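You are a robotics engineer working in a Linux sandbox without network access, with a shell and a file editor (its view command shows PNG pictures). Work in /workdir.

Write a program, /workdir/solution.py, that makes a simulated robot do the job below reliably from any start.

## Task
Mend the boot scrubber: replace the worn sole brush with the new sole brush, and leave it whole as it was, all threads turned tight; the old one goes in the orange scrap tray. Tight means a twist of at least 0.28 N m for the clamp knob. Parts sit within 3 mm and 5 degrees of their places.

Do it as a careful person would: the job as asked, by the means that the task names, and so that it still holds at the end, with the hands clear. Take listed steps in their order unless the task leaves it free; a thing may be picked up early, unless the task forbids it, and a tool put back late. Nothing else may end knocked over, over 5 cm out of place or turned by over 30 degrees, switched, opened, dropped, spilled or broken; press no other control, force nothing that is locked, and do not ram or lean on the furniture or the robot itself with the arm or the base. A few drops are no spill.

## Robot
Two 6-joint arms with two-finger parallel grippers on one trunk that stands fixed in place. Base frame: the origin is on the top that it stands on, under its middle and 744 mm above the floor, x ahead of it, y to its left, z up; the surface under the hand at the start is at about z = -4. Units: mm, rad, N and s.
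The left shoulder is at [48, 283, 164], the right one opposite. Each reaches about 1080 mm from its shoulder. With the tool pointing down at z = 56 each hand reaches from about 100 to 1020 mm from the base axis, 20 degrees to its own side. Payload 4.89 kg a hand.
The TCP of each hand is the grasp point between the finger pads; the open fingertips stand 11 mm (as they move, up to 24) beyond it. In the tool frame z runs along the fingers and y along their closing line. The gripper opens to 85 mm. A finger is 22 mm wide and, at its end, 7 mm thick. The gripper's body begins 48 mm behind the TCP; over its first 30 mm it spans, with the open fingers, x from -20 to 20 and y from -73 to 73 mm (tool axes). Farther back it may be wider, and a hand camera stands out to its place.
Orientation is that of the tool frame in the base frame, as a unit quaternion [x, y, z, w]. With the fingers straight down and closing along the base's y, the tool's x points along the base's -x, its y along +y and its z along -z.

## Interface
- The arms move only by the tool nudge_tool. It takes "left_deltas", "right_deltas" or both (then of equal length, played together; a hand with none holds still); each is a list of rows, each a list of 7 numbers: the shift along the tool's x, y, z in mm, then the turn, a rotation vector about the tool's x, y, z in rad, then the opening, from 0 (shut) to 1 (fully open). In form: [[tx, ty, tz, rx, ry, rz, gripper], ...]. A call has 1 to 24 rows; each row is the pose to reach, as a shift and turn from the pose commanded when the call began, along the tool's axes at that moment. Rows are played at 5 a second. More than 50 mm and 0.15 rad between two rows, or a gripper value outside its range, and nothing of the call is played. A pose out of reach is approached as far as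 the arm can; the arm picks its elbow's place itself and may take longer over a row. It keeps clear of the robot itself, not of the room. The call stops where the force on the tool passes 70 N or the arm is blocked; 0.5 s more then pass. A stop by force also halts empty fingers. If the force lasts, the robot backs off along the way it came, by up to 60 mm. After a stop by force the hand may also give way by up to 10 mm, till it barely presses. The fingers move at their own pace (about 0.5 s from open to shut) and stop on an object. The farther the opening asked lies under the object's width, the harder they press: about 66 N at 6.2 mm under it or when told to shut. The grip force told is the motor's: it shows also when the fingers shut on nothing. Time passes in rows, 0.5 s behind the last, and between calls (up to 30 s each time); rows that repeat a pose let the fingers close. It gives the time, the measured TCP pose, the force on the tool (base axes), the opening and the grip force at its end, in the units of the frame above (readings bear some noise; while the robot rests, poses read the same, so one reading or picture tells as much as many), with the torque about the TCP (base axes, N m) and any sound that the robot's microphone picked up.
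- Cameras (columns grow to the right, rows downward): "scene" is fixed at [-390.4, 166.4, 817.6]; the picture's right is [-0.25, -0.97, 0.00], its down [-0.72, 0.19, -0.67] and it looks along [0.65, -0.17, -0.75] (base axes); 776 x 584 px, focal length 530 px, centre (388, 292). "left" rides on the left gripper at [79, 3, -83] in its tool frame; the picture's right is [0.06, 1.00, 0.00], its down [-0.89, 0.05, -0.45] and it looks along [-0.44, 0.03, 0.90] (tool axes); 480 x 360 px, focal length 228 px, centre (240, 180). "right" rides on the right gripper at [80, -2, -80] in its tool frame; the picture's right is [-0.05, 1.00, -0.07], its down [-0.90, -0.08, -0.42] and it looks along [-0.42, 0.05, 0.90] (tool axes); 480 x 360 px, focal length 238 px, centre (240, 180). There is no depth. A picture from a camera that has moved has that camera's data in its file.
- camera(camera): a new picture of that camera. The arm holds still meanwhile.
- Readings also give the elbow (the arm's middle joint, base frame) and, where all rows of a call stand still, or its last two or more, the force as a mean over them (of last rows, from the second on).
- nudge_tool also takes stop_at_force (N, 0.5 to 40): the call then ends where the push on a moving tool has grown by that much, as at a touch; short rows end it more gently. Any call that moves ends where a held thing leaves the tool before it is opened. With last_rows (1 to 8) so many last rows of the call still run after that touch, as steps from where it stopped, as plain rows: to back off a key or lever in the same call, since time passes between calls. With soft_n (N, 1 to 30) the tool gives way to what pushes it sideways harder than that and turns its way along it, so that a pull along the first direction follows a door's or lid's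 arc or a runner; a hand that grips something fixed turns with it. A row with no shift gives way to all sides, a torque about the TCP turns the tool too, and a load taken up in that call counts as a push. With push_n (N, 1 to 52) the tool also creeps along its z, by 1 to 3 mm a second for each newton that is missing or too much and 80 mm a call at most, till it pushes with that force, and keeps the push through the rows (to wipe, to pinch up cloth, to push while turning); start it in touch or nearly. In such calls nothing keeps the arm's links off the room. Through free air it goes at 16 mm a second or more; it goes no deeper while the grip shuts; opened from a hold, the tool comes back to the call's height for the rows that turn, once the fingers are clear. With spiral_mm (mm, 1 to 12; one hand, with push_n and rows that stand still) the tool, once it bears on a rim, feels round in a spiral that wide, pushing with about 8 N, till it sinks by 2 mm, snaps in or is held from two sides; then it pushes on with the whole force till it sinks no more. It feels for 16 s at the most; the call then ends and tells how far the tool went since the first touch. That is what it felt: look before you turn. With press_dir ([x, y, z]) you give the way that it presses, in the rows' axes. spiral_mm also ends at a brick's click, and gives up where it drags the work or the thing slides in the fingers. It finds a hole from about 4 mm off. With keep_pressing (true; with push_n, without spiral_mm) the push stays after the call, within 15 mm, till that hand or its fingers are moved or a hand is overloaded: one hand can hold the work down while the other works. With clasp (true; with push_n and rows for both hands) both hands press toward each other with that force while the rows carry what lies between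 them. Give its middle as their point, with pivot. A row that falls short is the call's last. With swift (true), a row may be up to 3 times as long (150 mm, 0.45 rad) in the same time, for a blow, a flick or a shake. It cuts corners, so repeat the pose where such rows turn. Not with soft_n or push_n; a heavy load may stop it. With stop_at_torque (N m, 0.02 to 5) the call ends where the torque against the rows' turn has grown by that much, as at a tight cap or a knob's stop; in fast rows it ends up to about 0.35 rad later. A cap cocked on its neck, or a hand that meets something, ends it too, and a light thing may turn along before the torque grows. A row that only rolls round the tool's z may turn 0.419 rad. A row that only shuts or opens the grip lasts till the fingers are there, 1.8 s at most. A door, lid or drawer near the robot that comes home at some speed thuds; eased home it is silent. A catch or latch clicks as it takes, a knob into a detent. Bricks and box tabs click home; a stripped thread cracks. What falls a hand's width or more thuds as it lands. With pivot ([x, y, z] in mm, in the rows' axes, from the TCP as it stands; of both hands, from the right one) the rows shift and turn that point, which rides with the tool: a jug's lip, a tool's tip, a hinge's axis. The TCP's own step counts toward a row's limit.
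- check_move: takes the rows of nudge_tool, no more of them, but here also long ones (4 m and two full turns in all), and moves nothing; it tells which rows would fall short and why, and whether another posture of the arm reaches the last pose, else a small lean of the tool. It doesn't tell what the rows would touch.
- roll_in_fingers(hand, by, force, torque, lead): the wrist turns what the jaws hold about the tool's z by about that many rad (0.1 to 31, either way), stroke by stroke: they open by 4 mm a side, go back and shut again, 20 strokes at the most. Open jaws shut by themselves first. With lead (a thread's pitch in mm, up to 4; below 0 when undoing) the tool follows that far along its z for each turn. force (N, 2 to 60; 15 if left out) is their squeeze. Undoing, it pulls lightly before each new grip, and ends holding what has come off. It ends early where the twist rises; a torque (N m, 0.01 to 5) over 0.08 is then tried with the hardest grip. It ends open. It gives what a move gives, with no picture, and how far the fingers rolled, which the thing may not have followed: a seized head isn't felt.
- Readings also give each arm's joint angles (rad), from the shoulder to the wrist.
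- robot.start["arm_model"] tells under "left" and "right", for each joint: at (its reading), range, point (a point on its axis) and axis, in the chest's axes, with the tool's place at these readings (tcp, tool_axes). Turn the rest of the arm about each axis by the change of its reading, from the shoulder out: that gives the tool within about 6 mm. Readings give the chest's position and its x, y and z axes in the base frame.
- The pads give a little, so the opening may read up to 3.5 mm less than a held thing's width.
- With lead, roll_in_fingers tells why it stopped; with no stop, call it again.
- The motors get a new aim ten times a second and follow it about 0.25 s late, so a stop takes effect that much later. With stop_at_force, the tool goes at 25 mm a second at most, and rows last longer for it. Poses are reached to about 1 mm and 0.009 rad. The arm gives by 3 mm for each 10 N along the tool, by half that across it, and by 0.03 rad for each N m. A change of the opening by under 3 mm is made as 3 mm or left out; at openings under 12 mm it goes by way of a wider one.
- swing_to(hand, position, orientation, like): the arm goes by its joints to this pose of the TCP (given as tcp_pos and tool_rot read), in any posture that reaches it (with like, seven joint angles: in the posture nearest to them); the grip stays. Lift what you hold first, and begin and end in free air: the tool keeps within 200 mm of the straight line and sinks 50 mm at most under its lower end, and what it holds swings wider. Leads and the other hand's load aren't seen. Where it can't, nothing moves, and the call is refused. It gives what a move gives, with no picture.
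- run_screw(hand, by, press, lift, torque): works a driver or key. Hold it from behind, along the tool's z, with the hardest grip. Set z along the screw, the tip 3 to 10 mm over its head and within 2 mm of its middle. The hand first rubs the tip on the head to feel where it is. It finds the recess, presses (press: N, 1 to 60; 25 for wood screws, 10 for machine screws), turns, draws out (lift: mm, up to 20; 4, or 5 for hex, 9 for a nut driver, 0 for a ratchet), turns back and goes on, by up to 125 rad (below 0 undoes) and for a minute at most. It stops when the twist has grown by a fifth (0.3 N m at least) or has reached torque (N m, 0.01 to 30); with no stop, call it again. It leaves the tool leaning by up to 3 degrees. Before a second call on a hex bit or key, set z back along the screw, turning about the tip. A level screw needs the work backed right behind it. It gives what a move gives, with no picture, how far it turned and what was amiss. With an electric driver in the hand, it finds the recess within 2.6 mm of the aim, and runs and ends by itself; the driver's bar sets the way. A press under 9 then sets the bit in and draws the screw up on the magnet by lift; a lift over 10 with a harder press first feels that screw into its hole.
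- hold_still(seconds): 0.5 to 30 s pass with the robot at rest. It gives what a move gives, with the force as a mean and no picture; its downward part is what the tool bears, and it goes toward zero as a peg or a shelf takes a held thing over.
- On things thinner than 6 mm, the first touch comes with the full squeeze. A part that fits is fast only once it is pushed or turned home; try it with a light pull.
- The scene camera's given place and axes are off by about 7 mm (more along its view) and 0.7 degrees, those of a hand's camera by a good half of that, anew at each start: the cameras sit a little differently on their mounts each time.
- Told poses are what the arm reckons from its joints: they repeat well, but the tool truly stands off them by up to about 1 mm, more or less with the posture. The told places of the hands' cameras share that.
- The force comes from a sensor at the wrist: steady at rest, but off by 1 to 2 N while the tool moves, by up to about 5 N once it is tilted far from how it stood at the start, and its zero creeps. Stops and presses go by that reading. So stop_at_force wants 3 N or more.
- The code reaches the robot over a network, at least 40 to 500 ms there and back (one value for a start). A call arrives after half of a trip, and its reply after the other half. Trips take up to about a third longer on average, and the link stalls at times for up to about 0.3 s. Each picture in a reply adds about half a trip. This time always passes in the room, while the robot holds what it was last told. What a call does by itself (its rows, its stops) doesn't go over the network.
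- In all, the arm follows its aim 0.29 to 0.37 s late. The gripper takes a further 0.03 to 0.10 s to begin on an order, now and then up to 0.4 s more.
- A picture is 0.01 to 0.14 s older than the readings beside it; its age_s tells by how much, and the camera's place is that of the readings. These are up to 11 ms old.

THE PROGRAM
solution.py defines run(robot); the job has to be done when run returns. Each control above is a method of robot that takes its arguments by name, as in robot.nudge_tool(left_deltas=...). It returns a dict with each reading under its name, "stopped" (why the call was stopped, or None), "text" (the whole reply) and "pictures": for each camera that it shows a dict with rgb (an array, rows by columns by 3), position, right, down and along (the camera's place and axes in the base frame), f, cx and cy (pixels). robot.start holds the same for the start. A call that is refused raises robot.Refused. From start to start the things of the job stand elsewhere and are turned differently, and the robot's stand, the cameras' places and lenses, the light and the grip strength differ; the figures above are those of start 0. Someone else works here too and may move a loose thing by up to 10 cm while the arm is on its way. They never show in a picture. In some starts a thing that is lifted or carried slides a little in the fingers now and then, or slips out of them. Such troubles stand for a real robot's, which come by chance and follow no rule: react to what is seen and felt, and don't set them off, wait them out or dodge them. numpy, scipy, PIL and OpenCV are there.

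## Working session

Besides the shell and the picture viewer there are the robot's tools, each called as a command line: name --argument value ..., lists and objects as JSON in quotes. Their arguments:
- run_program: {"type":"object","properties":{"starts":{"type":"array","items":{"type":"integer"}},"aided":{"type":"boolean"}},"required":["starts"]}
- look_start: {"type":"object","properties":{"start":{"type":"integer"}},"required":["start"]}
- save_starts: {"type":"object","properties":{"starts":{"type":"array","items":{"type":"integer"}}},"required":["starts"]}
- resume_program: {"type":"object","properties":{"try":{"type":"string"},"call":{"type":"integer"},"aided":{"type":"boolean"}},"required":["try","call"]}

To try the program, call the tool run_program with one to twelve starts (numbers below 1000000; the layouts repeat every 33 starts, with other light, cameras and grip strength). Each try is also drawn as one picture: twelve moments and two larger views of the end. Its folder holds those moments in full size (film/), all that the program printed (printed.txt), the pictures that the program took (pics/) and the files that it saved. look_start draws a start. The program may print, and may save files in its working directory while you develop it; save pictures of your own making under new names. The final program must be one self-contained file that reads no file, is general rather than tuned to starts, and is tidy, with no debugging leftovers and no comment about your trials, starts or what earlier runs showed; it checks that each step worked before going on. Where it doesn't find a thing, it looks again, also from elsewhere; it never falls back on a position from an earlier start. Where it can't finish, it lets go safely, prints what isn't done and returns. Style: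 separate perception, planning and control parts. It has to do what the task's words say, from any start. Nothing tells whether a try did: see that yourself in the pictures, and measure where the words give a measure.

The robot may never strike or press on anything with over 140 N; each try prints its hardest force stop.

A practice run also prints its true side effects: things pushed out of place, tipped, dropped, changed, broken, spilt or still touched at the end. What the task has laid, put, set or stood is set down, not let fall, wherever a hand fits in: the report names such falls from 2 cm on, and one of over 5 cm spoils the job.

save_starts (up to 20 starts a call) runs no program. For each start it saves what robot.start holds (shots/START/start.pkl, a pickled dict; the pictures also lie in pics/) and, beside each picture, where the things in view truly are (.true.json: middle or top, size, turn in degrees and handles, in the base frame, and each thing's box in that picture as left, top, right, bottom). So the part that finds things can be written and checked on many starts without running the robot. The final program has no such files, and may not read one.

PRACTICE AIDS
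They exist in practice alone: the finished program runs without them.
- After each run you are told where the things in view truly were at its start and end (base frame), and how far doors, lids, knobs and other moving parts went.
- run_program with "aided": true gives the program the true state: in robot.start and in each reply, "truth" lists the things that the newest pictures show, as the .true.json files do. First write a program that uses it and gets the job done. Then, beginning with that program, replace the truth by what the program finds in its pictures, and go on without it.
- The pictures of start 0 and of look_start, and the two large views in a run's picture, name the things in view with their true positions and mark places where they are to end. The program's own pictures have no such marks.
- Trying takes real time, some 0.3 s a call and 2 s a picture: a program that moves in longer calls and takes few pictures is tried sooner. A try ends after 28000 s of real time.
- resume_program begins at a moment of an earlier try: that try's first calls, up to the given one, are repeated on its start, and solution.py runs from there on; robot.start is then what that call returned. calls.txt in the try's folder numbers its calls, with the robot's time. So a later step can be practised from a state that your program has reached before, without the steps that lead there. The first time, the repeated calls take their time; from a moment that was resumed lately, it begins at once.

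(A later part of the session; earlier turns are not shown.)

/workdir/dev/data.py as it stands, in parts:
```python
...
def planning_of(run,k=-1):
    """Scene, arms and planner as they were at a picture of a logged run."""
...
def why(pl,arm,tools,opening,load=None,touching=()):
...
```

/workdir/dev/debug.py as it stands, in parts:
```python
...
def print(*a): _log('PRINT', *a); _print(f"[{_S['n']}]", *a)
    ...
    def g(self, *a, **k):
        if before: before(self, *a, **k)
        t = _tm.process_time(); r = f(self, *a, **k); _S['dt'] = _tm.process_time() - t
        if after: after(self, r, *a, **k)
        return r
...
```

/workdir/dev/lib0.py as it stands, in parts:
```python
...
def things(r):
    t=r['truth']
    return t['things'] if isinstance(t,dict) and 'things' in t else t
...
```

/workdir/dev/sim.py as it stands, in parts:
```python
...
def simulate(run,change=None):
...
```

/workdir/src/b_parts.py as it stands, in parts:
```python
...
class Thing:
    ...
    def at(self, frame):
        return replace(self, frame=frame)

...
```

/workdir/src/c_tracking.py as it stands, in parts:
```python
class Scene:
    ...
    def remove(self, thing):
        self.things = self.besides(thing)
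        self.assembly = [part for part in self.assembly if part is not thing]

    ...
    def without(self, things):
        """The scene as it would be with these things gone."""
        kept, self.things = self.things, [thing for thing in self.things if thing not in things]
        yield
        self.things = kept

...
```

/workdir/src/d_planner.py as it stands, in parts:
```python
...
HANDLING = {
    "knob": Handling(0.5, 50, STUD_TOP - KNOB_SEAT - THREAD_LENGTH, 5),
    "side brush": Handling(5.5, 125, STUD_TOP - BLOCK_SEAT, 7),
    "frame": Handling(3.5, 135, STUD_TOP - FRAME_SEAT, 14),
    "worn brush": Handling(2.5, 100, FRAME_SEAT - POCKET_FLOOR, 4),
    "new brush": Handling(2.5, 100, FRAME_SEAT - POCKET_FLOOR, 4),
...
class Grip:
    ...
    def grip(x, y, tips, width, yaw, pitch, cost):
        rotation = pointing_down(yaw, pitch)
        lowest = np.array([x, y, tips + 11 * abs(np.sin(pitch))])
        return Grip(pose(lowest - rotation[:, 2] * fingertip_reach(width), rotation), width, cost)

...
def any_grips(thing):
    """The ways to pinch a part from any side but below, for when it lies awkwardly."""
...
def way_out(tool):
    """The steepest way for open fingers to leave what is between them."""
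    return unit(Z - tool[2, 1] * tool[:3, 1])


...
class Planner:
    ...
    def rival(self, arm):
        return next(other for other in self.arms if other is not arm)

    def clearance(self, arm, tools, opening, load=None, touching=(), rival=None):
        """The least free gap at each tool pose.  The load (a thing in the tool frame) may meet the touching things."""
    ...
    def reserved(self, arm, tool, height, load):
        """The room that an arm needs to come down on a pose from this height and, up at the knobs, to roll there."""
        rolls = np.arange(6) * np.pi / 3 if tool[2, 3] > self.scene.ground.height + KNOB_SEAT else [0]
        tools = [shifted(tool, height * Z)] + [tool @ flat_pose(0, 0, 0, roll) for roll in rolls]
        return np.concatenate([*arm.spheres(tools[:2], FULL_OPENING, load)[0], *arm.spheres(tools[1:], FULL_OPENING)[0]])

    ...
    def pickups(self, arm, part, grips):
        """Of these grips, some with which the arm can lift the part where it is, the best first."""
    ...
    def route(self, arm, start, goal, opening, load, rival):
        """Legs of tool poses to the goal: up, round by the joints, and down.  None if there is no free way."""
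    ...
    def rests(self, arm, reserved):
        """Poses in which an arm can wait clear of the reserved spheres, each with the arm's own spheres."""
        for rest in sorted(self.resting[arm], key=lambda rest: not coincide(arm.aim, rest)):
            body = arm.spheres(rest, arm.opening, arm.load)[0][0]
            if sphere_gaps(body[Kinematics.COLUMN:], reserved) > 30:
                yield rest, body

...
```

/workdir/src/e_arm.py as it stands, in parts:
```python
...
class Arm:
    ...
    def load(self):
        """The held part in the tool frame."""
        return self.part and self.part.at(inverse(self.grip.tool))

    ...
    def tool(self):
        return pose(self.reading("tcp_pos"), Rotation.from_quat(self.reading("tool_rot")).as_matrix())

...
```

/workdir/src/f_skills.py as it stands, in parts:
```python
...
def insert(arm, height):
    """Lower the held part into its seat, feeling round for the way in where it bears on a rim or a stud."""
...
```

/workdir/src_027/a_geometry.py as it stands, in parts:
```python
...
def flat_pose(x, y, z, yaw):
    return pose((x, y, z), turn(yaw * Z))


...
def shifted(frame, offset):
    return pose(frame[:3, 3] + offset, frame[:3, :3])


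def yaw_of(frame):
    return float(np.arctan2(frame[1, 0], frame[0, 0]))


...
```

```bash
cd /workdir && cat dev/debug.py dev/data.py dev/sim.py dev/smoke.py dev/t13.py dev/ed.py dev/build.py dev/lc.sh dev/lg.sh dev/ov.py
```

```text
# ---- development aids (appended by dev/build.py only) ----
import pickle as _pk, time as _tm, traceback as _tb
np.set_printoptions(precision=1, suppress=True, linewidth=200)
_LOG = []; _VIEWS = []; _S = {'n': 0, 'truth': [], 't': 0}
_NAME = {'base':'scrubber base','new brush':'new sole brush','worn brush':'worn sole brush','frame':'scraper frame','side brush':'side brush','knob':'clamp knob','tray':'scrap tray','leaflet':'scrubber leaflet'}
def _log(*a): _S.get('quiet') or _LOG.append(f"[{_S['n']} {_S['t']:.0f}s] " + ' '.join(str(x) for x in a))
_print = print
def print(*a): _log('PRINT', *a); _print(f"[{_S['n']}]", *a)
def _err(t):
    c = [x for x in _S['truth'] if x['name'] == _NAME.get(t.kind) and 'centre' in x]
    if not c: return f"{t.kind} at {t.middle} yaw {np.degrees(yaw_of(t.frame)):.1f} tilt {np.degrees(tilt_of(t.frame)):.1f}"
    x = min(c, key=lambda x: np.linalg.norm(x['centre'] - t.middle))
    return f"{t.kind} err {t.middle - x['centre']} yaw {np.degrees(wrapped(yaw_of(t.frame) - np.radians(x['yaw']), 2*np.pi/SYMMETRY.get(t.kind,1))):.1f} tilt {np.degrees(tilt_of(t.frame)):.1f}/{x.get('tilt')} true {x['centre']} {x['yaw']}"
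def _wrap(cls, name, before=None, after=None):
    f = getattr(cls, name)
    def g(self, *a, **k):
        if before: before(self, *a, **k)
        t = _tm.process_time(); r = f(self, *a, **k); _S['dt'] = _tm.process_time() - t
        if after: after(self, r, *a, **k)
        return r
    setattr(cls, name, g)
def _called(self, r, control, **k):
    _S['n'] += 1; _S['t'] = r.get('t', _S['t'])
    if control == 'camera':
        _S['truth'] = r.get('truth') or []; return
    for side in SIDES:
        if side + '_deltas' in k and control != 'check_move':
            rows = k[side + '_deltas']; o = {a: b for a, b in k.items() if 'deltas' not in a and a != 'press_dir'}
            extra = [l[:150] for l in r['text'].split('\n') if 'out of reach' in l or 'first touch' in l or 'ound' in l or 'heard' in l]
            _log('  .', side[0], len(rows), np.array(rows[-1][:3]), f"rz {rows[-1][5]:.2f} g {rows[-1][6]*85:.0f}", o or '', '->', r[side+'_tcp_pos'], 'F', r.get(side+'_mean force', r[side+'_force']), 'T', r[side+'_torque'], 'w', r[side+'_width'], r[side+'_grip_force'], (r['stopped'] or '')[:45], *extra)
_wrap(Link, 'call', after=_called)
_vi = View.__init__
def _view(self, picture, lens, tool, opening, body):
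    _vi(self, picture, lens, tool, opening, body); self.n = _S['n']; _S['last'] = dict(n=_S['n'], picture={k: v for k, v in picture.items() if k != 'rgb'}, tool=tool, opening=opening, body=np.float32(body), error=lens.error.copy(), colour=lens.table_colour.copy(), truth=_S['truth'])
View.__init__ = _view
def _looked(self, v, arm):
    d = _S['last']; d['side'] = arm.side; d['load'] = arm.part and (arm.load.kind, arm.load.frame, arm.load.scale)
    d['things'] = [(t.kind, t.frame, t.scale, t in self.scene.assembly, t.seat, t.stretch) for t in self.scene.things] if self.scene else []
    d['tools'] = [a.tool for a in self.arms]
    _VIEWS.append(d); _log('look', arm.side)
_wrap(Mender, 'look', after=_looked)
_wrap(Scene, 'track', after=lambda s, r, v, t, *a, **k: _log('track', r, _err(t), 'sup %.2f %.0f' % support(v, t, s.besides(t))))
_wrap(Scene, 'discover', after=lambda s, r, v, t, *a, **k: _log('discover', r, _err(t), 'sup %.2f %.0f' % support(v, t, s.besides(t)), '%.1fs' % _S['dt']))
_wrap(Scene, 'identify', after=lambda s, r, v, t, *a, **k: _log('identify', r, len(v), 'seated' * (t in s.assembly), _err(t), 'sup %.2f %.0f' % support(v, t, s.besides(t)), '%.1fs' % _S['dt']))
_wrap(Planner, 'stopovers', before=lambda *a: _S.update(quiet=True), after=lambda s, r, *a: (_S.update(quiet=False), _log('stopovers', len(r))))
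_wrap(Planner, 'detour', after=lambda s, r, p, *a: _log('DETOUR', p.kind, r and 'left %.0f' % np.degrees(tilt_of(r.target)), '%.1fs' % _S['dt']))
_wrap(Scene, 'track_assembly', after=lambda s, r, v, *a, **k: _log(' assembly', r, _err(s.base), 'len %.1f' % (290 * s.base.scale), 'sup %.2f %.0f' % support(v, s.base, s.besides(s.base))))
_wrap(Scene, 'track_held', after=lambda s, r, v, t: _log('held', _err(t).split('true')[0], *(('SLID', (r.middle - t.middle) @ v.tool[:3, :3], _err(r), 'sup %.2f %.0f' % support([v], r, s.things)) if r is not t else ())))
_wrap(Planner, 'transfer', after=lambda s, r, p, *a, **k: _log('PLAN', p.kind, r and (r.arm.side, r.grip.tool[:3, 3], 'cost %.0f' % r.grip.cost, 'to', r.target[:3, 3]), '%.1fs' % _S['dt']))
_wrap(Planner, 'journey', after=lambda s, r, arm, goal, *a, **k: _log(' journey', arm.side, goal[:3, 3], r and [[len(l) for l in x] for x in r], '%.1fs' % _S['dt']))
_run = run
def run(robot):
    try: _run(robot)
    except Exception: _print(_tb.format_exc()[-900:])
    finally:
        open('log.txt', 'w').write('\n'.join(_LOG) + '\n'); _pk.dump(_VIEWS, open('views.pkl', 'wb'))
"""Loading of saved pictures and truth for offline work."""
import pickle, json, glob, os, re, sys
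import numpy as np, cv2
from PIL import Image
def load_src(*names):
    import types
    m=types.ModuleType('sol'); sys.modules['sol']=m
    for f in sorted(glob.glob('/workdir/src/*.py')):
        if not names or os.path.basename(f)[0] in names: exec(compile(open(f).read(),f,'exec'),m.__dict__)
    return {k:v for k,v in m.__dict__.items() if not k.startswith('__')}
def start_of(i): return pickle.load(open(f'/workdir/shots/{i}/start.pkl','rb'))
def truth_of(i):
    out={}
    for c in ('scene','left','right'):
        for t in json.load(open(f'/workdir/shots/{i}/pics/000_{c}.true.json'))['things']:
            if 'centre' in t: out[(t['name'],tuple(t['centre']))]=t
    return list(out.values())
def picture(f):
    d=json.load(open(f[:-4]+'.json')); d['rgb']=np.array(Image.open(f).convert('RGB')); return d
def cam_pose(p):
    from scipy.spatial.transform import Rotation
    T=np.eye(4); T[:3,:3]=Rotation.from_matrix(np.column_stack([p['right'],p['down'],p['along']])).as_matrix(); T[:3,3]=p['position']; return T
def tool_pose(r,k):
    from scipy.spatial.transform import Rotation
    T=np.eye(4); T[:3,:3]=Rotation.from_quat(r[k+'_tool_rot']).as_matrix(); T[:3,3]=r[k+'_tcp_pos']; return T
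def tool_of_picture(i,k,p):
    s=start_of(i); mount=np.linalg.inv(tool_pose(s,k))@cam_pose(s['pictures'][k]); return cam_pose(p)@np.linalg.inv(mount)
KIND={'scrubber base':'base','new sole brush':'new brush','worn sole brush':'worn brush','scraper frame':'frame','side brush':'side brush','clamp knob':'knob','scrap tray':'tray'}
def true_things(truth,s=None):
    import sol
    s=s or next(t['size'][0]/290 for t in truth if t['name']=='scrubber base')
    out=[]
    for t in truth:
        if t['name'] in KIND:
            k=KIND[t['name']]; F=sol.flat_pose(*t['centre'][:2],t['centre'][2]-t['size'][2]/2,np.radians(t['yaw']))
            if k=='side brush': F=F@sol.pose((-18*s,0,0))
            out.append(sol.Thing(k,F,t['size'][1]/232 if k=='tray' else s))
    return out
def views_of(d,opening=85,only=None):
    """Views of a run's pictures (no start pictures)."""
    import sol
    i=int(d.split('start')[1]); st=start_of(i); out=[]
    K={k:sol.Kinematics(st['arm_model'][k],np.array(st['chest position'])) for k in sol.SIDES}
    lens={k:sol.Lens() for k in sol.SIDES}
    fs=[f for f in sorted(glob.glob(d+'/pics/*t.png')) if '000_' not in f]
    sides=[f.split('_')[-1][:-4] for f in fs]; pics=[picture(f) for f in fs]
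    tools=[tool_of_picture(i,k,p) for k,p in zip(sides,pics)]
    order=range(len(fs)) if only is None else only
    for n in order:
        k,T=sides[n],tools[n]; body=[]
        for m in ([n,n^1] if '017_' in d else [n]):
            hs=sol.hand_spheres(opening)
            if m==n: hs=hs[:0]
            hs[:,:3]=sol.apply(tools[m],hs[:,:3]); kk=K[sides[m]]
            body+=[hs+[0,0,0,3],kk.spheres(kk.solve(tools[m])[0],np.zeros((0,4)))[0][:-4]+[0,0,0,10]]
        v=sol.View(pics[n],lens[k],T,opening,np.concatenate(body)); v.side=k; v.file=fs[n]; out.append(v)
    return out
PAL=np.array([(200,190,170),(120,170,255),(110,110,160),(0,0,0),(110,80,50),(0,160,60),(255,120,0),(220,0,0),(240,220,40)],float)
def class_picture(v):
    import sol; sh=np.tensordot(np.linalg.inv(sol.KINSHIP),v.shares,1)
    im=np.einsum('kij,kc->ijc',sh,PAL)+(1-sh.sum(0))[...,None]*[255,0,255]
    return (im*(0.45+0.55*v.clear[...,None])).astype(np.uint8)
def tile(ims,cols,out='/workdir/view/a.png',scale=1):
    ims=[cv2.resize(np.asarray(i,np.uint8),None,fx=scale,fy=scale,interpolation=cv2.INTER_AREA) for i in ims]
    while len(ims)%cols: ims.append(0*ims[0])
    Image.fromarray(np.vstack([np.hstack(ims[k:k+cols]) for k in range(0,len(ims),cols)])).save(out)
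def overlay(v,things,k=2,others=(),fingers=True):
    import sol
    im=cv2.resize((v.image*(0.7+0.3*v.clear[...,None])).astype(np.uint8),None,fx=k,fy=k,interpolation=cv2.INTER_CUBIC)
    for t in list(things)+[sol.Thing('fingers',v.tool)]*(fingers and v.opening>84):
        o=sol.Outline(v,t,[x for x in list(things)+list(others) if x is not t])
        if not len(o.points): continue
        off,w=o.measure(3); px=v.project(o.points)
        for p,n,d,ww in zip(px,o.normals,off,w):
            if np.abs(p).max()>2000: continue
            a=tuple(np.round((p+0.5)*k-0.5).astype(int)); b=tuple(np.round((p+n*d+0.5)*k-0.5).astype(int))
            if ww>0.3: cv2.line(im,a,b,(0,255,255),1)
            cv2.circle(im,a,1,(255,0,255) if ww>0.3 else (0,80,255),-1)
    return im
class Shot: pass
def shots_of(run,which=None):
    """Views of a logged run, each with the scene's things as they were believed before it."""
    import sol
    d=f'/workdir/runs/{run}'; out=[]
    recs=pickle.load(open(d+'/views.pkl','rb')); fs=[f for f in sorted(glob.glob(d+'/pics/*t.png'),key=lambda f:int(f.split('/')[-1].split('_')[0])) if '/000_' not in f]
    for r,f in zip(recs,fs):
        if which is not None and not (which(r) if callable(which) else r['n'] in which): continue
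        s=Shot(); s.n=r['n']; s.run=run; s.rec=r
        last=[x for x in recs if x['side']==r['side']][-1]
        lens=sol.Lens(last['colour'].copy(),last['error'].copy())
        s.view=sol.View(dict(r['picture'],rgb=np.array(Image.open(f).convert('RGB'))),lens,r['tool'],r['opening'],r['body'])
        s.things=[sol.Thing(k,F,sc,*m) for k,F,sc,_,*m in r['things']]; s.assembly=[t for t,x in zip(s.things,r['things']) if x[3]]
        s.load=r['load'] and sol.Thing(r['load'][0],r['tool']@r['load'][1],r['load'][2]); s.truth=r['truth']; out.append(s)
    return out
def planning_of(run,k=-1):
    """Scene, arms and planner as they were at a picture of a logged run."""
    import sol, types
    recs=pickle.load(open(f'/workdir/runs/{run}/views.pkl','rb')); r=recs[k]
    views=[s.view for s in shots_of(run,[x['n'] for x in recs[:4]])]
    for v in views: v.lens.learn_table(views[views.index(v)%2::2])
    sc=sol.Scene.__new__(sol.Scene); sc.ground=sol.Ground(views,sol.TABLE_HEIGHT)
    sc.things=[sol.Thing(k,sol.pose(F[:3,3],sol.Rotation.from_matrix(F[:3,:3]).as_matrix()),s,*m) for k,F,s,_,*m in r['things']]; sc.assembly=[t for t,x in zip(sc.things,r['things']) if x[3]]
    sc.base=next(t for t in sc.things if t.kind=='base'); sc.ground.points[...,2]=sc.ground.height=sc.base.frame[2,3]
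    link=sol.Link(types.SimpleNamespace(start=start_of(0))); arms=[sol.Arm(link,s) for s in sol.SIDES]
    for a,T in zip(arms,r['tools']): set_arm(a,T)
    return sc,arms,sol.Planner(sc,arms)
def set_arm(a,T):
    import sol
    a.aim=T; a.link.readings[a.side+'_tcp_pos']=T[:3,3]; a.link.readings[a.side+'_tool_rot']=sol.Rotation.from_matrix(T[:3,:3]).as_quat()
def why(pl,arm,tools,opening,load=None,touching=()):
    import sol
    K=arm.kinematics; balls,reached=arm.spheres(tools,opening,load); bare=K.LINKS+len(sol.hand_spheres(opening))
    g={'reach':np.where(reached,99,-99).min(),'rival':(sol.sphere_gaps(balls,pl.rival(arm).body()[:K.COLUMN])-25).min(),
       'own':(sol.sphere_gaps(balls[:,K.FOREARM:bare],balls[:,:K.UPPER_ARM])-28).min(),'ownload':(sol.sphere_gaps(balls[:,K.LINKS:],balls[:,:K.FOREARM])-10).min()}
    balls[:,:K.LINKS,3]+=10; balls=balls[:,K.COLUMN:]; bare-=K.COLUMN; gr=pl.scene.ground
    g['wall']=(gr.wall-10-balls[...,:3]@gr.backward-balls[...,3]).min(); g['table']=(balls[...,2]-balls[...,3]-gr.height)[:,:bare].min()
    for i,t in enumerate(pl.scene.things):
        near=balls[:,:bare] if t in touching else balls
        g[f'{t.kind}{i}']=min((s.distance(near[...,:3])-near[...,3]).min() for s in t.solids())
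    return {k:round(float(v),1) for k,v in g.items() if v<3}
def map_of(sc,extra=(),k=0.6):
    import sol
    g=sc.ground; im=np.where(g.bare[...,None],(225,220,205),np.where(g.top[...,None],(170,170,170),(90,90,90))).astype(np.uint8)
    im=cv2.resize(im,None,fx=5*k,fy=5*k,interpolation=cv2.INTER_NEAREST)
    for t in list(sc.things)+list(extra):
        for s in sorted(t.solids(),key=lambda s:s.frame[2,3]):
            p=(s.lattice(8)[:,1::-1]-g.points[0,0,1::-1])*k
            cv2.fillConvexPoly(im,cv2.convexHull(np.int32(p)),PAL[sol.COLOUR_INDEX[s.colour]].tolist())
    return im[::-1,::-1][int(200*k):int(1150*k),int(150*k):int(1750*k)].copy()
"""Runs the job's planning on a surveyed scene with a make-believe robot: python3 dev/sim.py [-v] runs..."""
import sys,time; sys.path.insert(0,'/workdir/dev')
from data import *
globals().update(load_src()); import sol
V='-v' in sys.argv; np.set_printoptions(precision=0,suppress=True)
def fake_play(self,tools,openings=None,**o):
    op=np.broadcast_to(self.opening if openings is None else openings,len(tools)); set_arm(self,tools[-1]); self.opening=float(op[-1])
    self.link.readings[self.side+'_width']=max(self.opening,self.grip.width if self.part else 0); ST['rows']+=len(tools)
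    assert self.kinematics.solve(tools)[1].all(),'out of reach'
    return {'stopped':None}
sol.Arm.play=fake_play
def fake_squeeze(arm,grip): arm.opening=0.; arm.link.readings[arm.side+'_width']=grip.width
sol.squeeze=fake_squeeze
sol.lower_onto=lambda arm,h,*a:arm.play([shifted(arm.aim,(h-arm.aim[2,3])*Z)]) and True
sol.insert=lambda arm,h:sol.lower_onto(arm,h)
sol.KnobTurner.undo=sol.KnobTurner.run_down=lambda s,*a:ST['log'].append('(%.1f)'%(s.yaws[1]-s.yaws[0]))
sol.Mender.look=lambda s,a:None
sol.Mender.find_again=lambda s,t:tilt_of(t.frame)<0.6 and t not in s.scene.assembly and s.scene.add(t,t.laid(np.append(t.middle[:2],s.scene.ground.height),turn(yaw_of(t.frame)*Z)).frame)
sol.Scene.track=lambda *a,**k:True
sol.Scene.track_held=lambda s,v,t,*a:t
_take=sol.Mender.take
def take(s,part,arm,grip): ST['log'].append(f"{part.kind[:2]}:{arm.side[0]}{grip.cost:.0f}".rstrip('0') if grip.cost==0 else f"{part.kind[:2]}:{arm.side[0]}{grip.cost:.0f}"); _take(s,part,arm,grip)
sol.Mender.take=take
_scrap=sol.Mender.scrap
def scrap(s,*a): ST['map']=map_of(s.scene,k=0.3); _scrap(s,*a)
sol.Mender.scrap=scrap
sol.print=lambda *a:ST['log'].append('['+' '.join(map(str,a))+']')
def simulate(run,change=None):
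    global ST; ST={'rows':0,'log':[],'map':None}; t=time.time()
    m=Mender.__new__(Mender); m.to_do=[0]*9; recs=pickle.load(open(f'/workdir/runs/{run}/views.pkl','rb'))
    k=next(i for i,r in enumerate(recs) if any(x[0]=='new brush' for x in r['things']))
    m.scene,m.arms,m.planner=planning_of(run,k); m.link=m.arms[0].link
    for p,(_,seat) in zip(m.scene.assembly[1:],SEATS): p.seat=seat
    get=lambda k:next(t for t in m.scene.things if t.kind==k)
    if change: change(m)
    m.survey=lambda:(get('tray'),get('new brush'))
    try: m.mend(); ok='OK  '
    except (Trouble,AssertionError) as e: ok='FAIL'; ST['log'].append(str(e)); ST['map']=map_of(m.scene,k=0.3)
    print(run,ok,ST['rows'],'rows %.0fs'%(time.time()-t),' '.join(ST['log'])[:400],flush=True); return m,ST
if __name__=='__main__':
    maps=[simulate(r.split('/')[-1])[1]['map'] for r in sys.argv[1:] if r[0]!='-']
    tile(maps,4)
import sys; sys.path.insert(0,'/workdir/dev')
from data import *
globals().update(load_src())
sh=shots_of('023_start3'); sc=Scene([s.view for s in sh[:4]]); print([t.kind for t in sc.things])
import sys; sys.path.insert(0,'/workdir/dev')
from data import *
globals().update(load_src()); np.set_printoptions(precision=1,suppress=True)
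import time
def scene_of(s):
    sc=Scene.__new__(Scene); sc.things=s.things; sc.assembly=s.assembly; sc.base=next(t for t in s.things if t.kind=='base')
    sc.ground=Shot(); sc.ground.points=np.zeros((1,1,3)); return sc
if __name__=='__main__':
  for run in sys.argv[1:]:
    out=[]
    for s in shots_of(run,lambda r:r['things'] and r['n']>25):
        sc=scene_of(s); tr=[t for t in s.truth if t['name']=='scrubber base']
        if not tr or np.linalg.norm(s.view.tool[:2,3]-sc.base.frame[:2,3])>125: continue
        e0=np.linalg.norm((sc.base.middle-tr[0]['centre'])[:2]); t=time.time(); r=sc.track_assembly([s.view],[s.load] if s.load else [])
        out.append('%d%s %.1f>%.1f%s'%(s.n,s.load.kind[0] if s.load else '',e0,np.linalg.norm((sc.base.middle-tr[0]['centre'])[:2]),'' if r else '!'))
    print(run,', '.join(out),'%.1fs'%(time.time()-t))
def sub(path, *pairs):
    p='/workdir/src/'+path if not path.startswith('/') else path; s=open(p).read()
    for a,b in zip(pairs[::2],pairs[1::2]):
        assert s.count(a)==1,(path,s.count(a),a[:80]); s=s.replace(a,b)
    open(p,'w').write(s)
def between(path,a,b,new):
    """replace from the start of a up to (not including) b (None: end of file)"""
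    p='/workdir/src/'+path; s=open(p).read(); assert s.count(a)==1,(path,s.count(a),a)
    i=s.index(a); j=len(s) if b is None else s.index(b,i+1); open(p,'w').write(s[:i]+new+s[j:])
"""python3 dev/build.py [final] [extra files]: join src/*.py into solution.py (with the logging unless 'final')."""
import glob, sys
text=''.join(open(f).read() for f in sorted(glob.glob('/workdir/src/*.py')))
if 'final' not in sys.argv: text+=open('/workdir/dev/debug.py').read()+''.join(open(f).read() for f in sys.argv[1:])
compile(text,'solution.py','exec'); open('/workdir/solution.py','w').write(text); print(text.count('\n'),'lines')
#!/bin/bash
# compact log
/workdir/dev/lg.sh "$@" | sed -E 's/ +/ /g; s/\[ ?-?0\. -?0\. -?0\. ?\] //; s/rz -?0.00 //; s/ \. / /; s/\[ /[/g; s/ \]/]/g; s/\{.//; s/.: / /g; s/\}//' | cut -c1-170
#!/bin/bash
# lg.sh RUN_start [from [to]] : no range = only non-motion lines
f=/workdir/runs/$1/log.txt
if [ -z "$2" ]; then grep -v '\]   \. \| look \| journey' $f | sed 's/ true \[[^]]*\] [-0-9.]*//; s/tilt 0.0\/0 //' | cut -c1-200
else awk -v a=$2 -v b=${3:-99999} '{n=substr($1,2)+0; if(n>=a&&n<=b)print}' $f | sed 's/ true \[[^]]*\] [-0-9.]*//; s/tilt 0.0\/0 //; s/, / /g; s/stop_at_//' | cut -c1-230; fi
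"""python3 dev/ov.py RUN_startN n1 n2 ... : overlays of believed things before the picture"""
import sys; sys.path.insert(0,'/workdir/dev')
from data import *
globals().update(load_src())
ims=[]; run=None
for a in sys.argv[1:]:
    if '_' in a: run=a; continue
    s=shots_of(run,[int(a.rstrip('c'))])[0]
    ims.append(cv2.resize(class_picture(s.view),None,fx=1.5,fy=1.5) if a.endswith('c') else overlay(s.view,[t for t in s.things if t.kind not in('mast',)]+([s.load] if s.load else []),k=1.5))
tile(ims,min(2,len(ims)))
```

```bash
cd /workdir && ls runs | tr '\n' ' ' && cat > dev/t14.py <<'EOF'
"""Offline tests of detours."""
import sys; sys.path.insert(0,'/workdir/dev')
from sim import *
def moved(x,y,yaw):
    def ch(m):
        b=next(t for t in m.scene.things if t.kind=='new brush'); b.frame=flat_pose(x,y,m.scene.ground.height,np.radians(yaw))
    return ch
simulate('027_start5',moved(199,-486,-105))
simulate('027_start10',moved(241,-419,121))
simulate('027_start10',moved(200,-419,121))
simulate('027_start10',moved(190,-350,30))
EOF
time python3 dev/t14.py
```

```text
003_start1 004_start1 005_start1 006_start1 007_start1 008_start1 009_start1 010_start1 011_start1 012_start1 013_start1 014_start1 015_start1 016_start1 017_start0 017_start12 017_start19 017_start2 017_start20 017_start24 017_start25 017_start29 017_start3 017_start4 017_start5 017_start6 019_start3 019_start4 020_start1 021_start1 021_start2 021_start5 021_start6 022_start1 022_start2 022_start5 022_start6 023_start0 023_start10 023_start12 023_start14 023_start19 023_start22 023_start24 023_start25 023_start29 023_start3 023_start4 023_start8 024_start1 024_start2 024_start3 024_start6 025_start1 025_start2 025_start3 025_start6 026_start1 027_start0 027_start10 027_start2 027_start4 027_start5 027_start7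 027_start8 027_start9 027_start5 FAIL 353 rows 62s kn:r (5.6) kn:r (5.6) si:r si:l fr:r wo:l [Trying again: neither hand can take the new brush.] [Trying again: neither hand can take the new brush.] [Trying again: neither hand can take the new brush.] [Trying again: neither hand can take the new brush.] [Trying again: neither hand can take the new brush.] [Trying again: neither hand can take the new brush.] [Trying again: neither hand can take the
027_start10 OK   677 rows 9s kn:r (5.6) kn:l (5.6) si:r si:r fr:l wo:r ne:l200 fr:l si:r si:r kn:l (5.6) kn:r (5.6)
027_start10 FAIL 372 rows 51s kn:r (5.6) kn:l (5.6) si:r si:r fr:l wo:r [Trying again: neither hand can take the new brush.] [Trying again: neither hand can take the new brush.] [Trying again: neither hand can take the new brush.] [Trying again: neither hand can take the new brush.] [Trying again: neither hand can take the new brush.] [Trying again: neither hand can take the new brush.] [Trying again: neither hand can take the
027_start10 FAIL 462 rows 86s kn:r (5.6) kn:l (5.6) si:r si:l fr:r wo:r [Trying again: neither hand can take the new brush.] [Trying again: neither hand can take the new brush.] [Trying again: neither hand can take the new brush.] [Trying again: neither hand can take the new brush.] [Trying again: neither hand can take the new brush.] [Trying again: neither hand can take the new brush.] [Trying again: neither hand can take the
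real	3m29.681s
user	3m29.527s
sys	0m0.975s
```

```bash
cd /workdir && dev/lg.sh 027_start2 | tail -40; grep -n look runs/027_start2/log.txt | tail -30 | cut -d: -f2 | tr '\n' ' '
```

```text
[298 705s] discover False side brush err [ -0.3 -15.5   8.9] yaw -180.0 tilt 0.0/40 sup 0.54 146 4.4s
[301 717s] discover False side brush err [ -0.3 -15.5   8.9] yaw -180.0 tilt 0.0/40 sup 0.54 146 5.0s
[304 733s] discover False side brush err [ -0.3 -15.5   8.9] yaw -180.0 tilt 0.0/40 sup 0.54 146 5.6s
[306 744s] discover False side brush err [ -0.3 -15.5   8.9] yaw -180.0 tilt 0.0/40 sup 0.54 146 6.5s
[309 757s] discover False side brush err [ -0.3 -15.5   8.9] yaw -180.0 tilt 0.0/40 sup 0.53 151 7.1s
[312 772s] PRINT Trying again: the side brush is nowhere to be seen.
[317 782s] discover False side brush err [ -0.3 -15.5   8.9] yaw -180.0 tilt 0.0/40 sup 0.45 82 0.3s
[319 784s] discover False side brush err [ -0.3 -15.5   8.9] yaw -180.0 tilt 0.0/40 sup 0.54 147 0.7s
[321 789s] discover False side brush err [ -0.3 -15.5   8.9] yaw -180.0 tilt 0.0/40 sup 0.54 147 1.4s
[323 794s] discover False side brush err [ -0.3 -15.5   8.9] yaw -180.0 tilt 0.0/40 sup 0.54 147 3.2s
[326 806s] discover False side brush err [ -0.3 -15.5   8.9] yaw -180.0 tilt 0.0/40 sup 0.54 147 3.5s
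[330 820s] discover False side brush err [ -0.3 -15.5   8.9] yaw -180.0 tilt 0.0/40 sup 0.54 147 4.2s
[332 829s] discover False side brush err [ -0.3 -15.5   8.9] yaw -180.0 tilt 0.0/40 sup 0.54 147 4.7s
[335 844s] discover False side brush err [ -0.3 -15.5   8.9] yaw -180.0 tilt 0.0/40 sup 0.54 147 5.2s
[338 857s] discover False side brush err [ -0.3 -15.5   8.9] yaw -180.0 tilt 0.0/40 sup 0.54 147 5.7s
[341 869s] discover False side brush err [ -0.3 -15.5   8.9] yaw -180.0 tilt 0.0/40 sup 0.52 152 6.3s
[344 883s] PRINT Trying again: the side brush is nowhere to be seen.
[349 893s] discover False side brush err [ -0.3 -15.5   8.9] yaw -180.0 tilt 0.0/40 sup 0.47 82 0.3s
[351 895s] discover False side brush err [ -0.3 -15.5   8.9] yaw -180.0 tilt 0.0/40 sup 0.55 148 0.6s
[353 901s] discover False side brush err [ -0.3 -15.5   8.9] yaw -180.0 tilt 0.0/40 sup 0.55 148 1.3s
[355 905s] discover False side brush err [ -0.3 -15.5   8.9] yaw -180.0 tilt 0.0/40 sup 0.55 148 2.5s
[358 916s] discover False side brush err [ -0.3 -15.5   8.9] yaw -180.0 tilt 0.0/40 sup 0.55 148 3.1s
[362 930s] discover False side brush err [ -0.3 -15.5   8.9] yaw -180.0 tilt 0.0/40 sup 0.55 148 4.0s
[364 939s] discover False side brush err [ -0.3 -15.5   8.9] yaw -180.0 tilt 0.0/40 sup 0.55 148 4.8s
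[367 953s] discover False side brush err [ -0.3 -15.5   8.9] yaw -180.0 tilt 0.0/40 sup 0.55 148 5.4s
[370 967s] discover False side brush err [ -0.3 -15.5   8.9] yaw -180.0 tilt 0.0/40 sup 0.55 148 6.2s
[373 980s] discover False side brush err [ -0.3 -15.5   8.9] yaw -180.0 tilt 0.0/40 sup 0.54 153 7.1s
[376 995s] PRINT Trying again: the side brush is nowhere to be seen.
[381 1005s] discover False side brush err [ -0.3 -15.5   8.9] yaw -180.0 tilt 0.0/40 sup 0.47 82 0.4s
[383 1007s] discover False side brush err [ -0.3 -15.5   8.9] yaw -180.0 tilt 0.0/40 sup 0.55 147 0.6s
[385 1012s] discover False side brush err [ -0.3 -15.5   8.9] yaw -180.0 tilt 0.0/40 sup 0.55 147 2.1s
[387 1018s] discover False side brush err [ -0.3 -15.5   8.9] yaw -180.0 tilt 0.0/40 sup 0.55 147 3.3s
[389 1024s] discover False side brush err [ -0.3 -15.5   8.9] yaw -180.0 tilt 0.0/40 sup 0.55 147 3.7s
[392 1036s] discover False side brush err [ -0.3 -15.5   8.9] yaw -180.0 tilt 0.0/40 sup 0.55 147 4.5s
[395 1048s] discover False side brush err [ -0.3 -15.5   8.9] yaw -180.0 tilt 0.0/40 sup 0.55 147 5.0s
[399 1066s] discover False side brush err [ -0.3 -15.5   8.9] yaw -180.0 tilt 0.0/40 sup 0.55 147 5.9s
[401 1076s] discover False side brush err [ -0.3 -15.5   8.9] yaw -180.0 tilt 0.0/40 sup 0.55 147 6.9s
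[403 1088s] discover False side brush err [ -0.3 -15.5   8.9] yaw -180.0 tilt 0.0/40 sup 0.55 147 7.7s
[406 1102s] PRINT Trying again: the side brush is nowhere to be seen.
[406 1102s] PRINT Stopped because the side brush could not be moved to its place. Not done: put the scrubber together and tighten the knobs.
[323 794s] look right [326 806s] look left [330 820s] look right [332 829s] look right [335 844s] look left [338 857s] look right [341 869s] look left [344 883s] look left [349 893s] look right [351 895s] look right [353 901s] look right [355 905s] look right [358 916s] look left [362 930s] look right [364 939s] look right [367 953s] look left [370 967s] look right [373 980s] look left [376 995s] look left [381 1005s] look right [383 1007s] look right [385 1012s] look right [387 1018s] look right [389 1024s] look right [392 1036s] look left [395 1048s] look left [399 1066s] look right [401 1076s] look right [403 1088s] look right [406 1102s] look left 
```

```bash
cd /workdir && cat > dev/t15.py <<'EOF'
"""Why can't a brush near the arm's base be taken?"""
import sys; sys.path.insert(0,'/workdir/dev')
from sim import *
from collections import Counter
def setup(run,x,y,yaw):
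    recs=pickle.load(open(f'/workdir/runs/{run}/views.pkl','rb'))
    k=next(i for i,r in enumerate(recs) if any(t[0]=='new brush' for t in r['things']))
    sc,arms,pl=planning_of(run,k)
    b=next(t for t in sc.things if t.kind=='new brush'); print('was',b.middle,np.degrees(yaw_of(b.frame))); b.frame=flat_pose(x,y,sc.ground.height,np.radians(yaw))
    for p in sc.assembly[1:]: sc.remove(p)
    return sc,arms,pl,b
if __name__=='__main__':
  for a in (('027_start5',199,-486,-105),('027_start10',200,-419,121),('027_start10',190,-350,30)):
    sc,arms,pl,b=setup(*a); grips=any_grips(b); print(a,len(grips))
    for arm in arms:
        c=np.array([pl.clearance(arm,[b.frame@g.tool],g.opening)[0] for g in grips])
        print(arm.side,(c>0.5).sum(),c.max())
        for i in np.argsort(-c)[:4]: print('   ',c[i],grips[i].tool[:3,3],np.round(grips[i].tool[:3,2],2).tolist(),np.round(grips[i].tool[:3,0],2).tolist(),why(pl,arm,[b.frame@grips[i].tool],grips[i].opening))
        print('   ',Counter(k for g in grips for k,v in why(pl,arm,[b.frame@g.tool],g.opening).items() if v<0.5))
        print('    pickups',len(list(pl.pickups(arm,b,grips))))
EOF
time python3 dev/t15.py
```

```text
was [ 231. -396.   14.] 74.59279419503811
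('027_start5', 199, -486, -105) 390
left 4 1.7339442854744505
    1.7339442854744505 [-74.   0.  22.] [0.26, 0.0, -0.97] [-0.97, 0.0, -0.26] {'rival': 1.7}
    1.7339442854744505 [-74.   0.  22.] [0.26, 0.0, -0.97] [0.97, 0.0, 0.26] {'rival': 1.7}
    1.224336345888403 [-78.   0.  20.] [0.5, 0.0, -0.87] [0.87, 0.0, 0.5] {'table': 1.2}
    1.224336345888403 [-78.   0.  20.] [0.5, 0.0, -0.87] [-0.87, 0.0, -0.5] {'table': 1.2}
    Counter({'rival': 372, 'table': 282, 'mast0': 218, 'reach': 208, 'new brush4': 126, 'base2': 108})
    pickups 0
right 2 4.971421890455272
    4.971421890455272 [48.  0. 22.] [-0.87, 0.0, -0.5] [-0.5, 0.0, 0.87] {}
    1.4729019840846962 [48.  0. 18.] [-0.87, 0.0, -0.5] [-0.5, 0.0, 0.87] {'table': 1.5}
    -2.025617922285993 [48.  0. 15.] [-0.87, 0.0, -0.5] [-0.5, 0.0, 0.87] {'table': -2.0}
    -4.022545506465019 [81.  0. 14.] [-0.71, 0.0, -0.71] [-0.71, 0.0, 0.71] {'table': -4.0}
    Counter({'own': 345, 'reach': 344, 'ownload': 236, 'table': 210, 'new brush4': 98, 'mast0': 91, 'base2': 36})
    pickups 0
was [ 242. -419.   10.] -59.37207323319168
('027_start10', 200, -419, 121) 390
left 8 6.4920826329656
    6.4920826329656 [-33.   0.  29.] [0.0, 0.0, -1.0] [-1.0, 0.0, -0.0] {}
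    6.399999999999883 [-33.   0.  26.] [0.0, 0.0, -1.0] [-1.0, 0.0, -0.0] {}
    5.797229124518303 [-62.   0.  25.] [-0.26, 0.0, -0.97] [-0.97, 0.0, 0.26] {}
    4.364851570999848 [-33.   0.  23.] [0.0, 0.0, -1.0] [-1.0, 0.0, -0.0] {}
    Counter({'rival': 362, 'table': 270, 'reach': 189, 'mast0': 180, 'new brush4': 158, 'base2': 46})
    pickups 0
right 6 4.072605246377499
    4.072605246377499 [-47.   0.  21.] [0.87, 0.0, -0.5] [0.5, 0.0, 0.87] {}
    3.0375578721394447 [-44.   0.  24.] [0.71, 0.0, -0.71] [0.71, 0.0, 0.71] {}
    2.228726418663646 [-44.   0.  21.] [0.71, 0.0, -0.71] [0.71, 0.0, 0.71] {'table': 2.2}
    2.081944490455971 [-14.   0.  21.] [0.87, 0.0, -0.5] [0.5, 0.0, 0.87] {'new brush4': 2.1}
    Counter({'reach': 344, 'own': 330, 'ownload': 312, 'table': 280, 'mast0': 196, 'new brush4': 152, 'base2': 20, 'leaflet1': 14, 'tray3': 10})
    pickups 0
was [ 242. -419.   10.] -59.37207323319168
('027_start10', 190, -350, 30) 390
left 26 6.492082632965676
    6.492082632965676 [-0.  0. 29.] [0.0, 0.0, -1.0] [1.0, 0.0, 0.0] {}
    6.492082632965641 [33.  0. 29.] [0.0, 0.0, -1.0] [1.0, 0.0, 0.0] {}
    6.399999999999997 [33.  0. 26.] [0.0, 0.0, -1.0] [1.0, 0.0, 0.0] {}
    6.3999999999999755 [-0.  0. 26.] [0.0, 0.0, -1.0] [1.0, 0.0, 0.0] {}
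    Counter({'rival': 247, 'table': 214, 'mast0': 168, 'base2': 140, 'new brush4': 78, 'ownload': 21, 'reach': 12})
    pickups 0
right 3 2.7656627441944437
    2.7656627441944437 [41.  0. 27.] [-0.5, 0.0, -0.87] [-0.87, 0.0, 0.5] {'base2': 2.8}
    1.696445037520789 [-22.   0.  24.] [-0.71, 0.0, -0.71] [-0.71, 0.0, 0.71] {'own': 1.7}
    0.8577984526510605 [-22.   0.  21.] [-0.71, 0.0, -0.71] [-0.71, 0.0, 0.71] {'own': 2.4, 'table': 2.2, 'base2': 0.9}
    0.27559270863855545 [41.  0. 24.] [-0.5, 0.0, -0.87] [-0.87, 0.0, 0.5] {'base2': 0.3}
    Counter({'table': 294, 'own': 286, 'reach': 278, 'ownload': 242, 'base2': 158, 'mast0': 157, 'new brush4': 89, 'leaflet1': 10})
    pickups 0
real	0m11.494s
user	0m12.261s
sys	0m0.107s
```

```bash
cd /workdir && cat > dev/t16.py <<'EOF'
import sys; sys.path.insert(0,'/workdir/dev')
from t15 import *
def why_dip(pl,arm,part,grip,touching,laden=False):
    tool, load, rises = part.frame @ grip.tool, part.at(inverse(grip.tool)), np.linspace(0, HANDLING[part.kind].hover, 9)
    full, empty = ([shifted(tool, rise * way) for rise in rises] for way in (Z, way_out(tool)))
    opening = grip.release if laden else grip.opening
    with pl.scene.without([part]):
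        a=pl.clearance(arm, full, grip.width, load, [part, *touching]); wa=why(pl,arm,full,grip.width,load,[part,*touching])
    b=pl.clearance(arm, empty, opening)
    return f"{grip.tool[:3,3]} z{np.round(grip.tool[:3,2],1).tolist()} x{np.round(grip.tool[:3,0],1).tolist()} full {a} {wa} empty {b} {why(pl,arm,empty,opening)} rests {len(list(pl.rests(pl.rival(arm), pl.reserved(arm, tool, rises[-1], load))))} route {bool(pl.route(arm, arm.aim, empty[-1], opening, None, None))}"
if __name__=='__main__':
  for a in (('027_start5',199,-486,-105),('027_start10',200,-419,121),('027_start10',190,-350,30)):
    sc,arms,pl,b=setup(*a); grips=any_grips(b); print(a,len(grips))
    for arm in arms:
        c=np.array([pl.clearance(arm,[b.frame@g.tool],g.opening)[0] for g in grips])
        for i in np.argsort(-c)[:4]:
            if c[i]>0.5: print(arm.side,why_dip(pl,arm,b,grips[i],sc.things[1:]))
EOF
time python3 dev/t16.py
```

```text
was [ 231. -396.   14.] 74.59279419503811
('027_start5', 199, -486, -105) 390
left [-74.   0.  22.] z[0.3, 0.0, -1.0] x[-1.0, 0.0, -0.3] full [0. 2. 3. 5. 6. 3. 2. 3. 5.] {'rival': 2.4, 'table': 0.3} empty [2. 1. 2. 1. 1. 2. 1. 2. 2.] {'rival': 0.9} rests 1 route True
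left [-74.   0.  22.] z[0.3, 0.0, -1.0] x[1.0, 0.0, 0.3] full [0. 2. 3. 5. 6. 3. 2. 3. 5.] {'rival': 2.4, 'table': 0.3} empty [2. 1. 2. 1. 1. 2. 1. 2. 2.] {'rival': 0.9} rests 1 route True
left [-78.   0.  20.] z[0.5, 0.0, -0.9] x[0.9, 0.0, 0.5] full [-1. 11. 15. 13. 12. 13. 14. 15. 14.] {'table': -1.3} empty [ 1.  7. 11.  9.  8.  8. 10. 11.  9.] {'table': 1.2} rests 1 route True
left [-78.   0.  20.] z[0.5, 0.0, -0.9] x[-0.9, 0.0, -0.5] full [-1. 11. 15. 13. 12. 13. 14. 15. 14.] {'table': -1.3} empty [ 1.  7. 11.  9.  8.  8. 10. 11.  9.] {'table': 1.2} rests 1 route True
right [48.  0. 22.] z[-0.9, 0.0, -0.5] x[-0.5, 0.0, 0.9] full [  4.   8.   7.   8.   6.  -6. -19. -31. -43.] {'own': -12.4, 'ownload': -43.5} empty [  5.   8.   7.   8.   9.  12.   4.  -5. -13.] {'own': -12.5} rests 12 route False
right [48.  0. 18.] z[-0.9, 0.0, -0.5] x[-0.5, 0.0, 0.9] full [  0.   9.   8.   7.   6.  -6. -19. -31. -43.] {'own': -10.3, 'ownload': -43.5, 'table': 0.0} empty [  1.   7.   8.   7.   9.  11.   6.  -2. -10.] {'own': -10.5, 'table': 1.5} rests 12 route False
was [ 242. -419.   10.] -59.37207323319168
('027_start10', 200, -419, 121) 390
left [-33.   0.  29.] z[0.0, 0.0, -1.0] x[-1.0, 0.0, -0.0] full [ 3. -0. -2. -1. -1.  1.  0. -1. -1.] {'rival': -1.5, 'mast0': 3.0} empty [ 6.  9. 10. 10. 10.  9.  8. 10. 11.] {} rests 1 route True
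left [-33.   0.  26.] z[0.0, 0.0, -1.0] x[-1.0, 0.0, -0.0] full [ 3. -0. -2. -1. -1.  1.  0. -1. -1.] {'rival': -1.5, 'mast0': 3.0} empty [ 6.  8.  9. 10. 10.  9.  8.  9. 11.] {} rests 1 route True
left [-62.   0.  25.] z[-0.3, 0.0, -1.0] x[-1.0, 0.0, 0.3] full [ 3. -0. -2. -1. -1.  1.  0. -1. -1.] {'rival': -1.5, 'mast0': 3.0} empty [ 6. 10. 10. 11. 12. 13. 13. 14. 15.] {} rests 0 route True
left [-33.   0.  23.] z[0.0, 0.0, -1.0] x[-1.0, 0.0, -0.0] full [ 2. -0. -2. -1. -1.  1.  0. -1. -1.] {'rival': -1.5, 'table': 1.7, 'mast0': 3.0} empty [ 4.  8.  9. 10. 10.  9.  8.  9. 10.] {} rests 1 route True
right [-47.   0.  21.] z[0.9, 0.0, -0.5] x[0.5, 0.0, 0.9] full [  3.  15.  13.  14.  12.  -1. -13. -25. -38.] {'ownload': -37.6, 'table': 2.7, 'mast0': 3.0} empty [ 4.  9. 13. 16. 24. 30. 27. 20. 13.] {} rests 12 route True
right [-44.   0.  24.] z[0.7, 0.0, -0.7] x[0.7, 0.0, 0.7] full [  3.   1.   1.   2.   4.  -1. -13. -26. -38.] {'own': 0.8, 'ownload': -37.7, 'mast0': 3.0} empty [ 3.  1.  1.  2.  4.  7. 12. 17. 11.] {'own': 0.8} rests 12 route True
right [-44.   0.  21.] z[0.7, 0.0, -0.7] x[0.7, 0.0, 0.7] full [  0.   2.   1.   1.   3.  -1. -13. -26. -38.] {'own': 0.8, 'ownload': -37.7, 'table': 0.3, 'mast0': 3.0} empty [ 2.  2.  1.  1.  3.  6. 11. 16. 13.] {'own': 0.8, 'table': 2.2} rests 12 route True
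right [-14.   0.  21.] z[0.9, 0.0, -0.5] x[0.5, 0.0, 0.9] full [  3.   4.   3.   3.   4.  -1. -13. -25. -38.] {'own': -15.5, 'ownload': -37.7, 'table': 2.7, 'mast0': 3.0} empty [  2.   4.   3.   3.   4.   6.   3.  -6. -15.] {'own': -14.9, 'new brush4': 2.1} rests 12 route False
was [ 242. -419.   10.] -59.37207323319168
('027_start10', 190, -350, 30) 390
left [-0.  0. 29.] z[0.0, 0.0, -1.0] x[1.0, 0.0, 0.0] full [-25. -29. -30. -30. -30. -27. -28. -30. -30.] {'rival': -30.4, 'mast0': 3.0} empty [ 6.  9.  9. 11. 11. 12. 14. 17. 21.] {} rests 0 route True
left [33.  0. 29.] z[0.0, 0.0, -1.0] x[1.0, 0.0, 0.0] full [-25. -29. -30. -30. -30. -27. -28. -30. -30.] {'rival': -30.4, 'mast0': 3.0} empty [ 6. 10. 14. 20. 30. 30. 30. 30. 30.] {} rests 0 route True
left [33.  0. 26.] z[0.0, 0.0, -1.0] x[1.0, 0.0, 0.0] full [-25. -29. -30. -30. -30. -27. -28. -30. -30.] {'rival': -30.4, 'mast0': 3.0} empty [ 6.  9. 13. 18. 27. 30. 30. 30. 30.] {} rests 0 route True
left [-0.  0. 26.] z[0.0, 0.0, -1.0] x[1.0, 0.0, 0.0] full [-25. -29. -30. -30. -30. -27. -28. -30. -30.] {'rival': -30.4, 'mast0': 3.0} empty [ 6.  9.  9. 10. 11. 12. 13. 16. 20.] {} rests 0 route True
right [41.  0. 27.] z[-0.5, 0.0, -0.9] x[-0.9, 0.0, 0.5] full [-10. -14. -15. -15. -15. -12. -13. -15. -15.] {'ownload': -15.4, 'mast0': 3.0, 'base2': 2.8} empty [ 3. 11. 13. 18. 27. 30. 30. 30. 30.] {'base2': 2.8} rests 12 route True
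right [-22.   0.  24.] z[-0.7, 0.0, -0.7] x[-0.7, 0.0, 0.7] full [-10. -14. -15. -15. -15. -12. -13. -15. -15.] {'own': -0.6, 'ownload': -15.4, 'mast0': 3.0} empty [ 2. -0. -1.  0.  3.  6. 11. 10.  5.] {'own': -0.6} rests 12 route True
right [-22.   0.  21.] z[-0.7, 0.0, -0.7] x[-0.7, 0.0, 0.7] full [-10. -14. -15. -15. -15. -12. -13. -15. -15.] {'own': -0.6, 'ownload': -15.4, 'table': 0.3, 'mast0': 3.0, 'base2': 0.9} empty [ 1.  0. -1. -0.  2.  5.  9. 11.  6.] {'own': -0.6, 'table': 2.2, 'base2': 0.9} rests 12 route True
real	0m8.440s
user	0m9.221s
sys	0m0.107s
```

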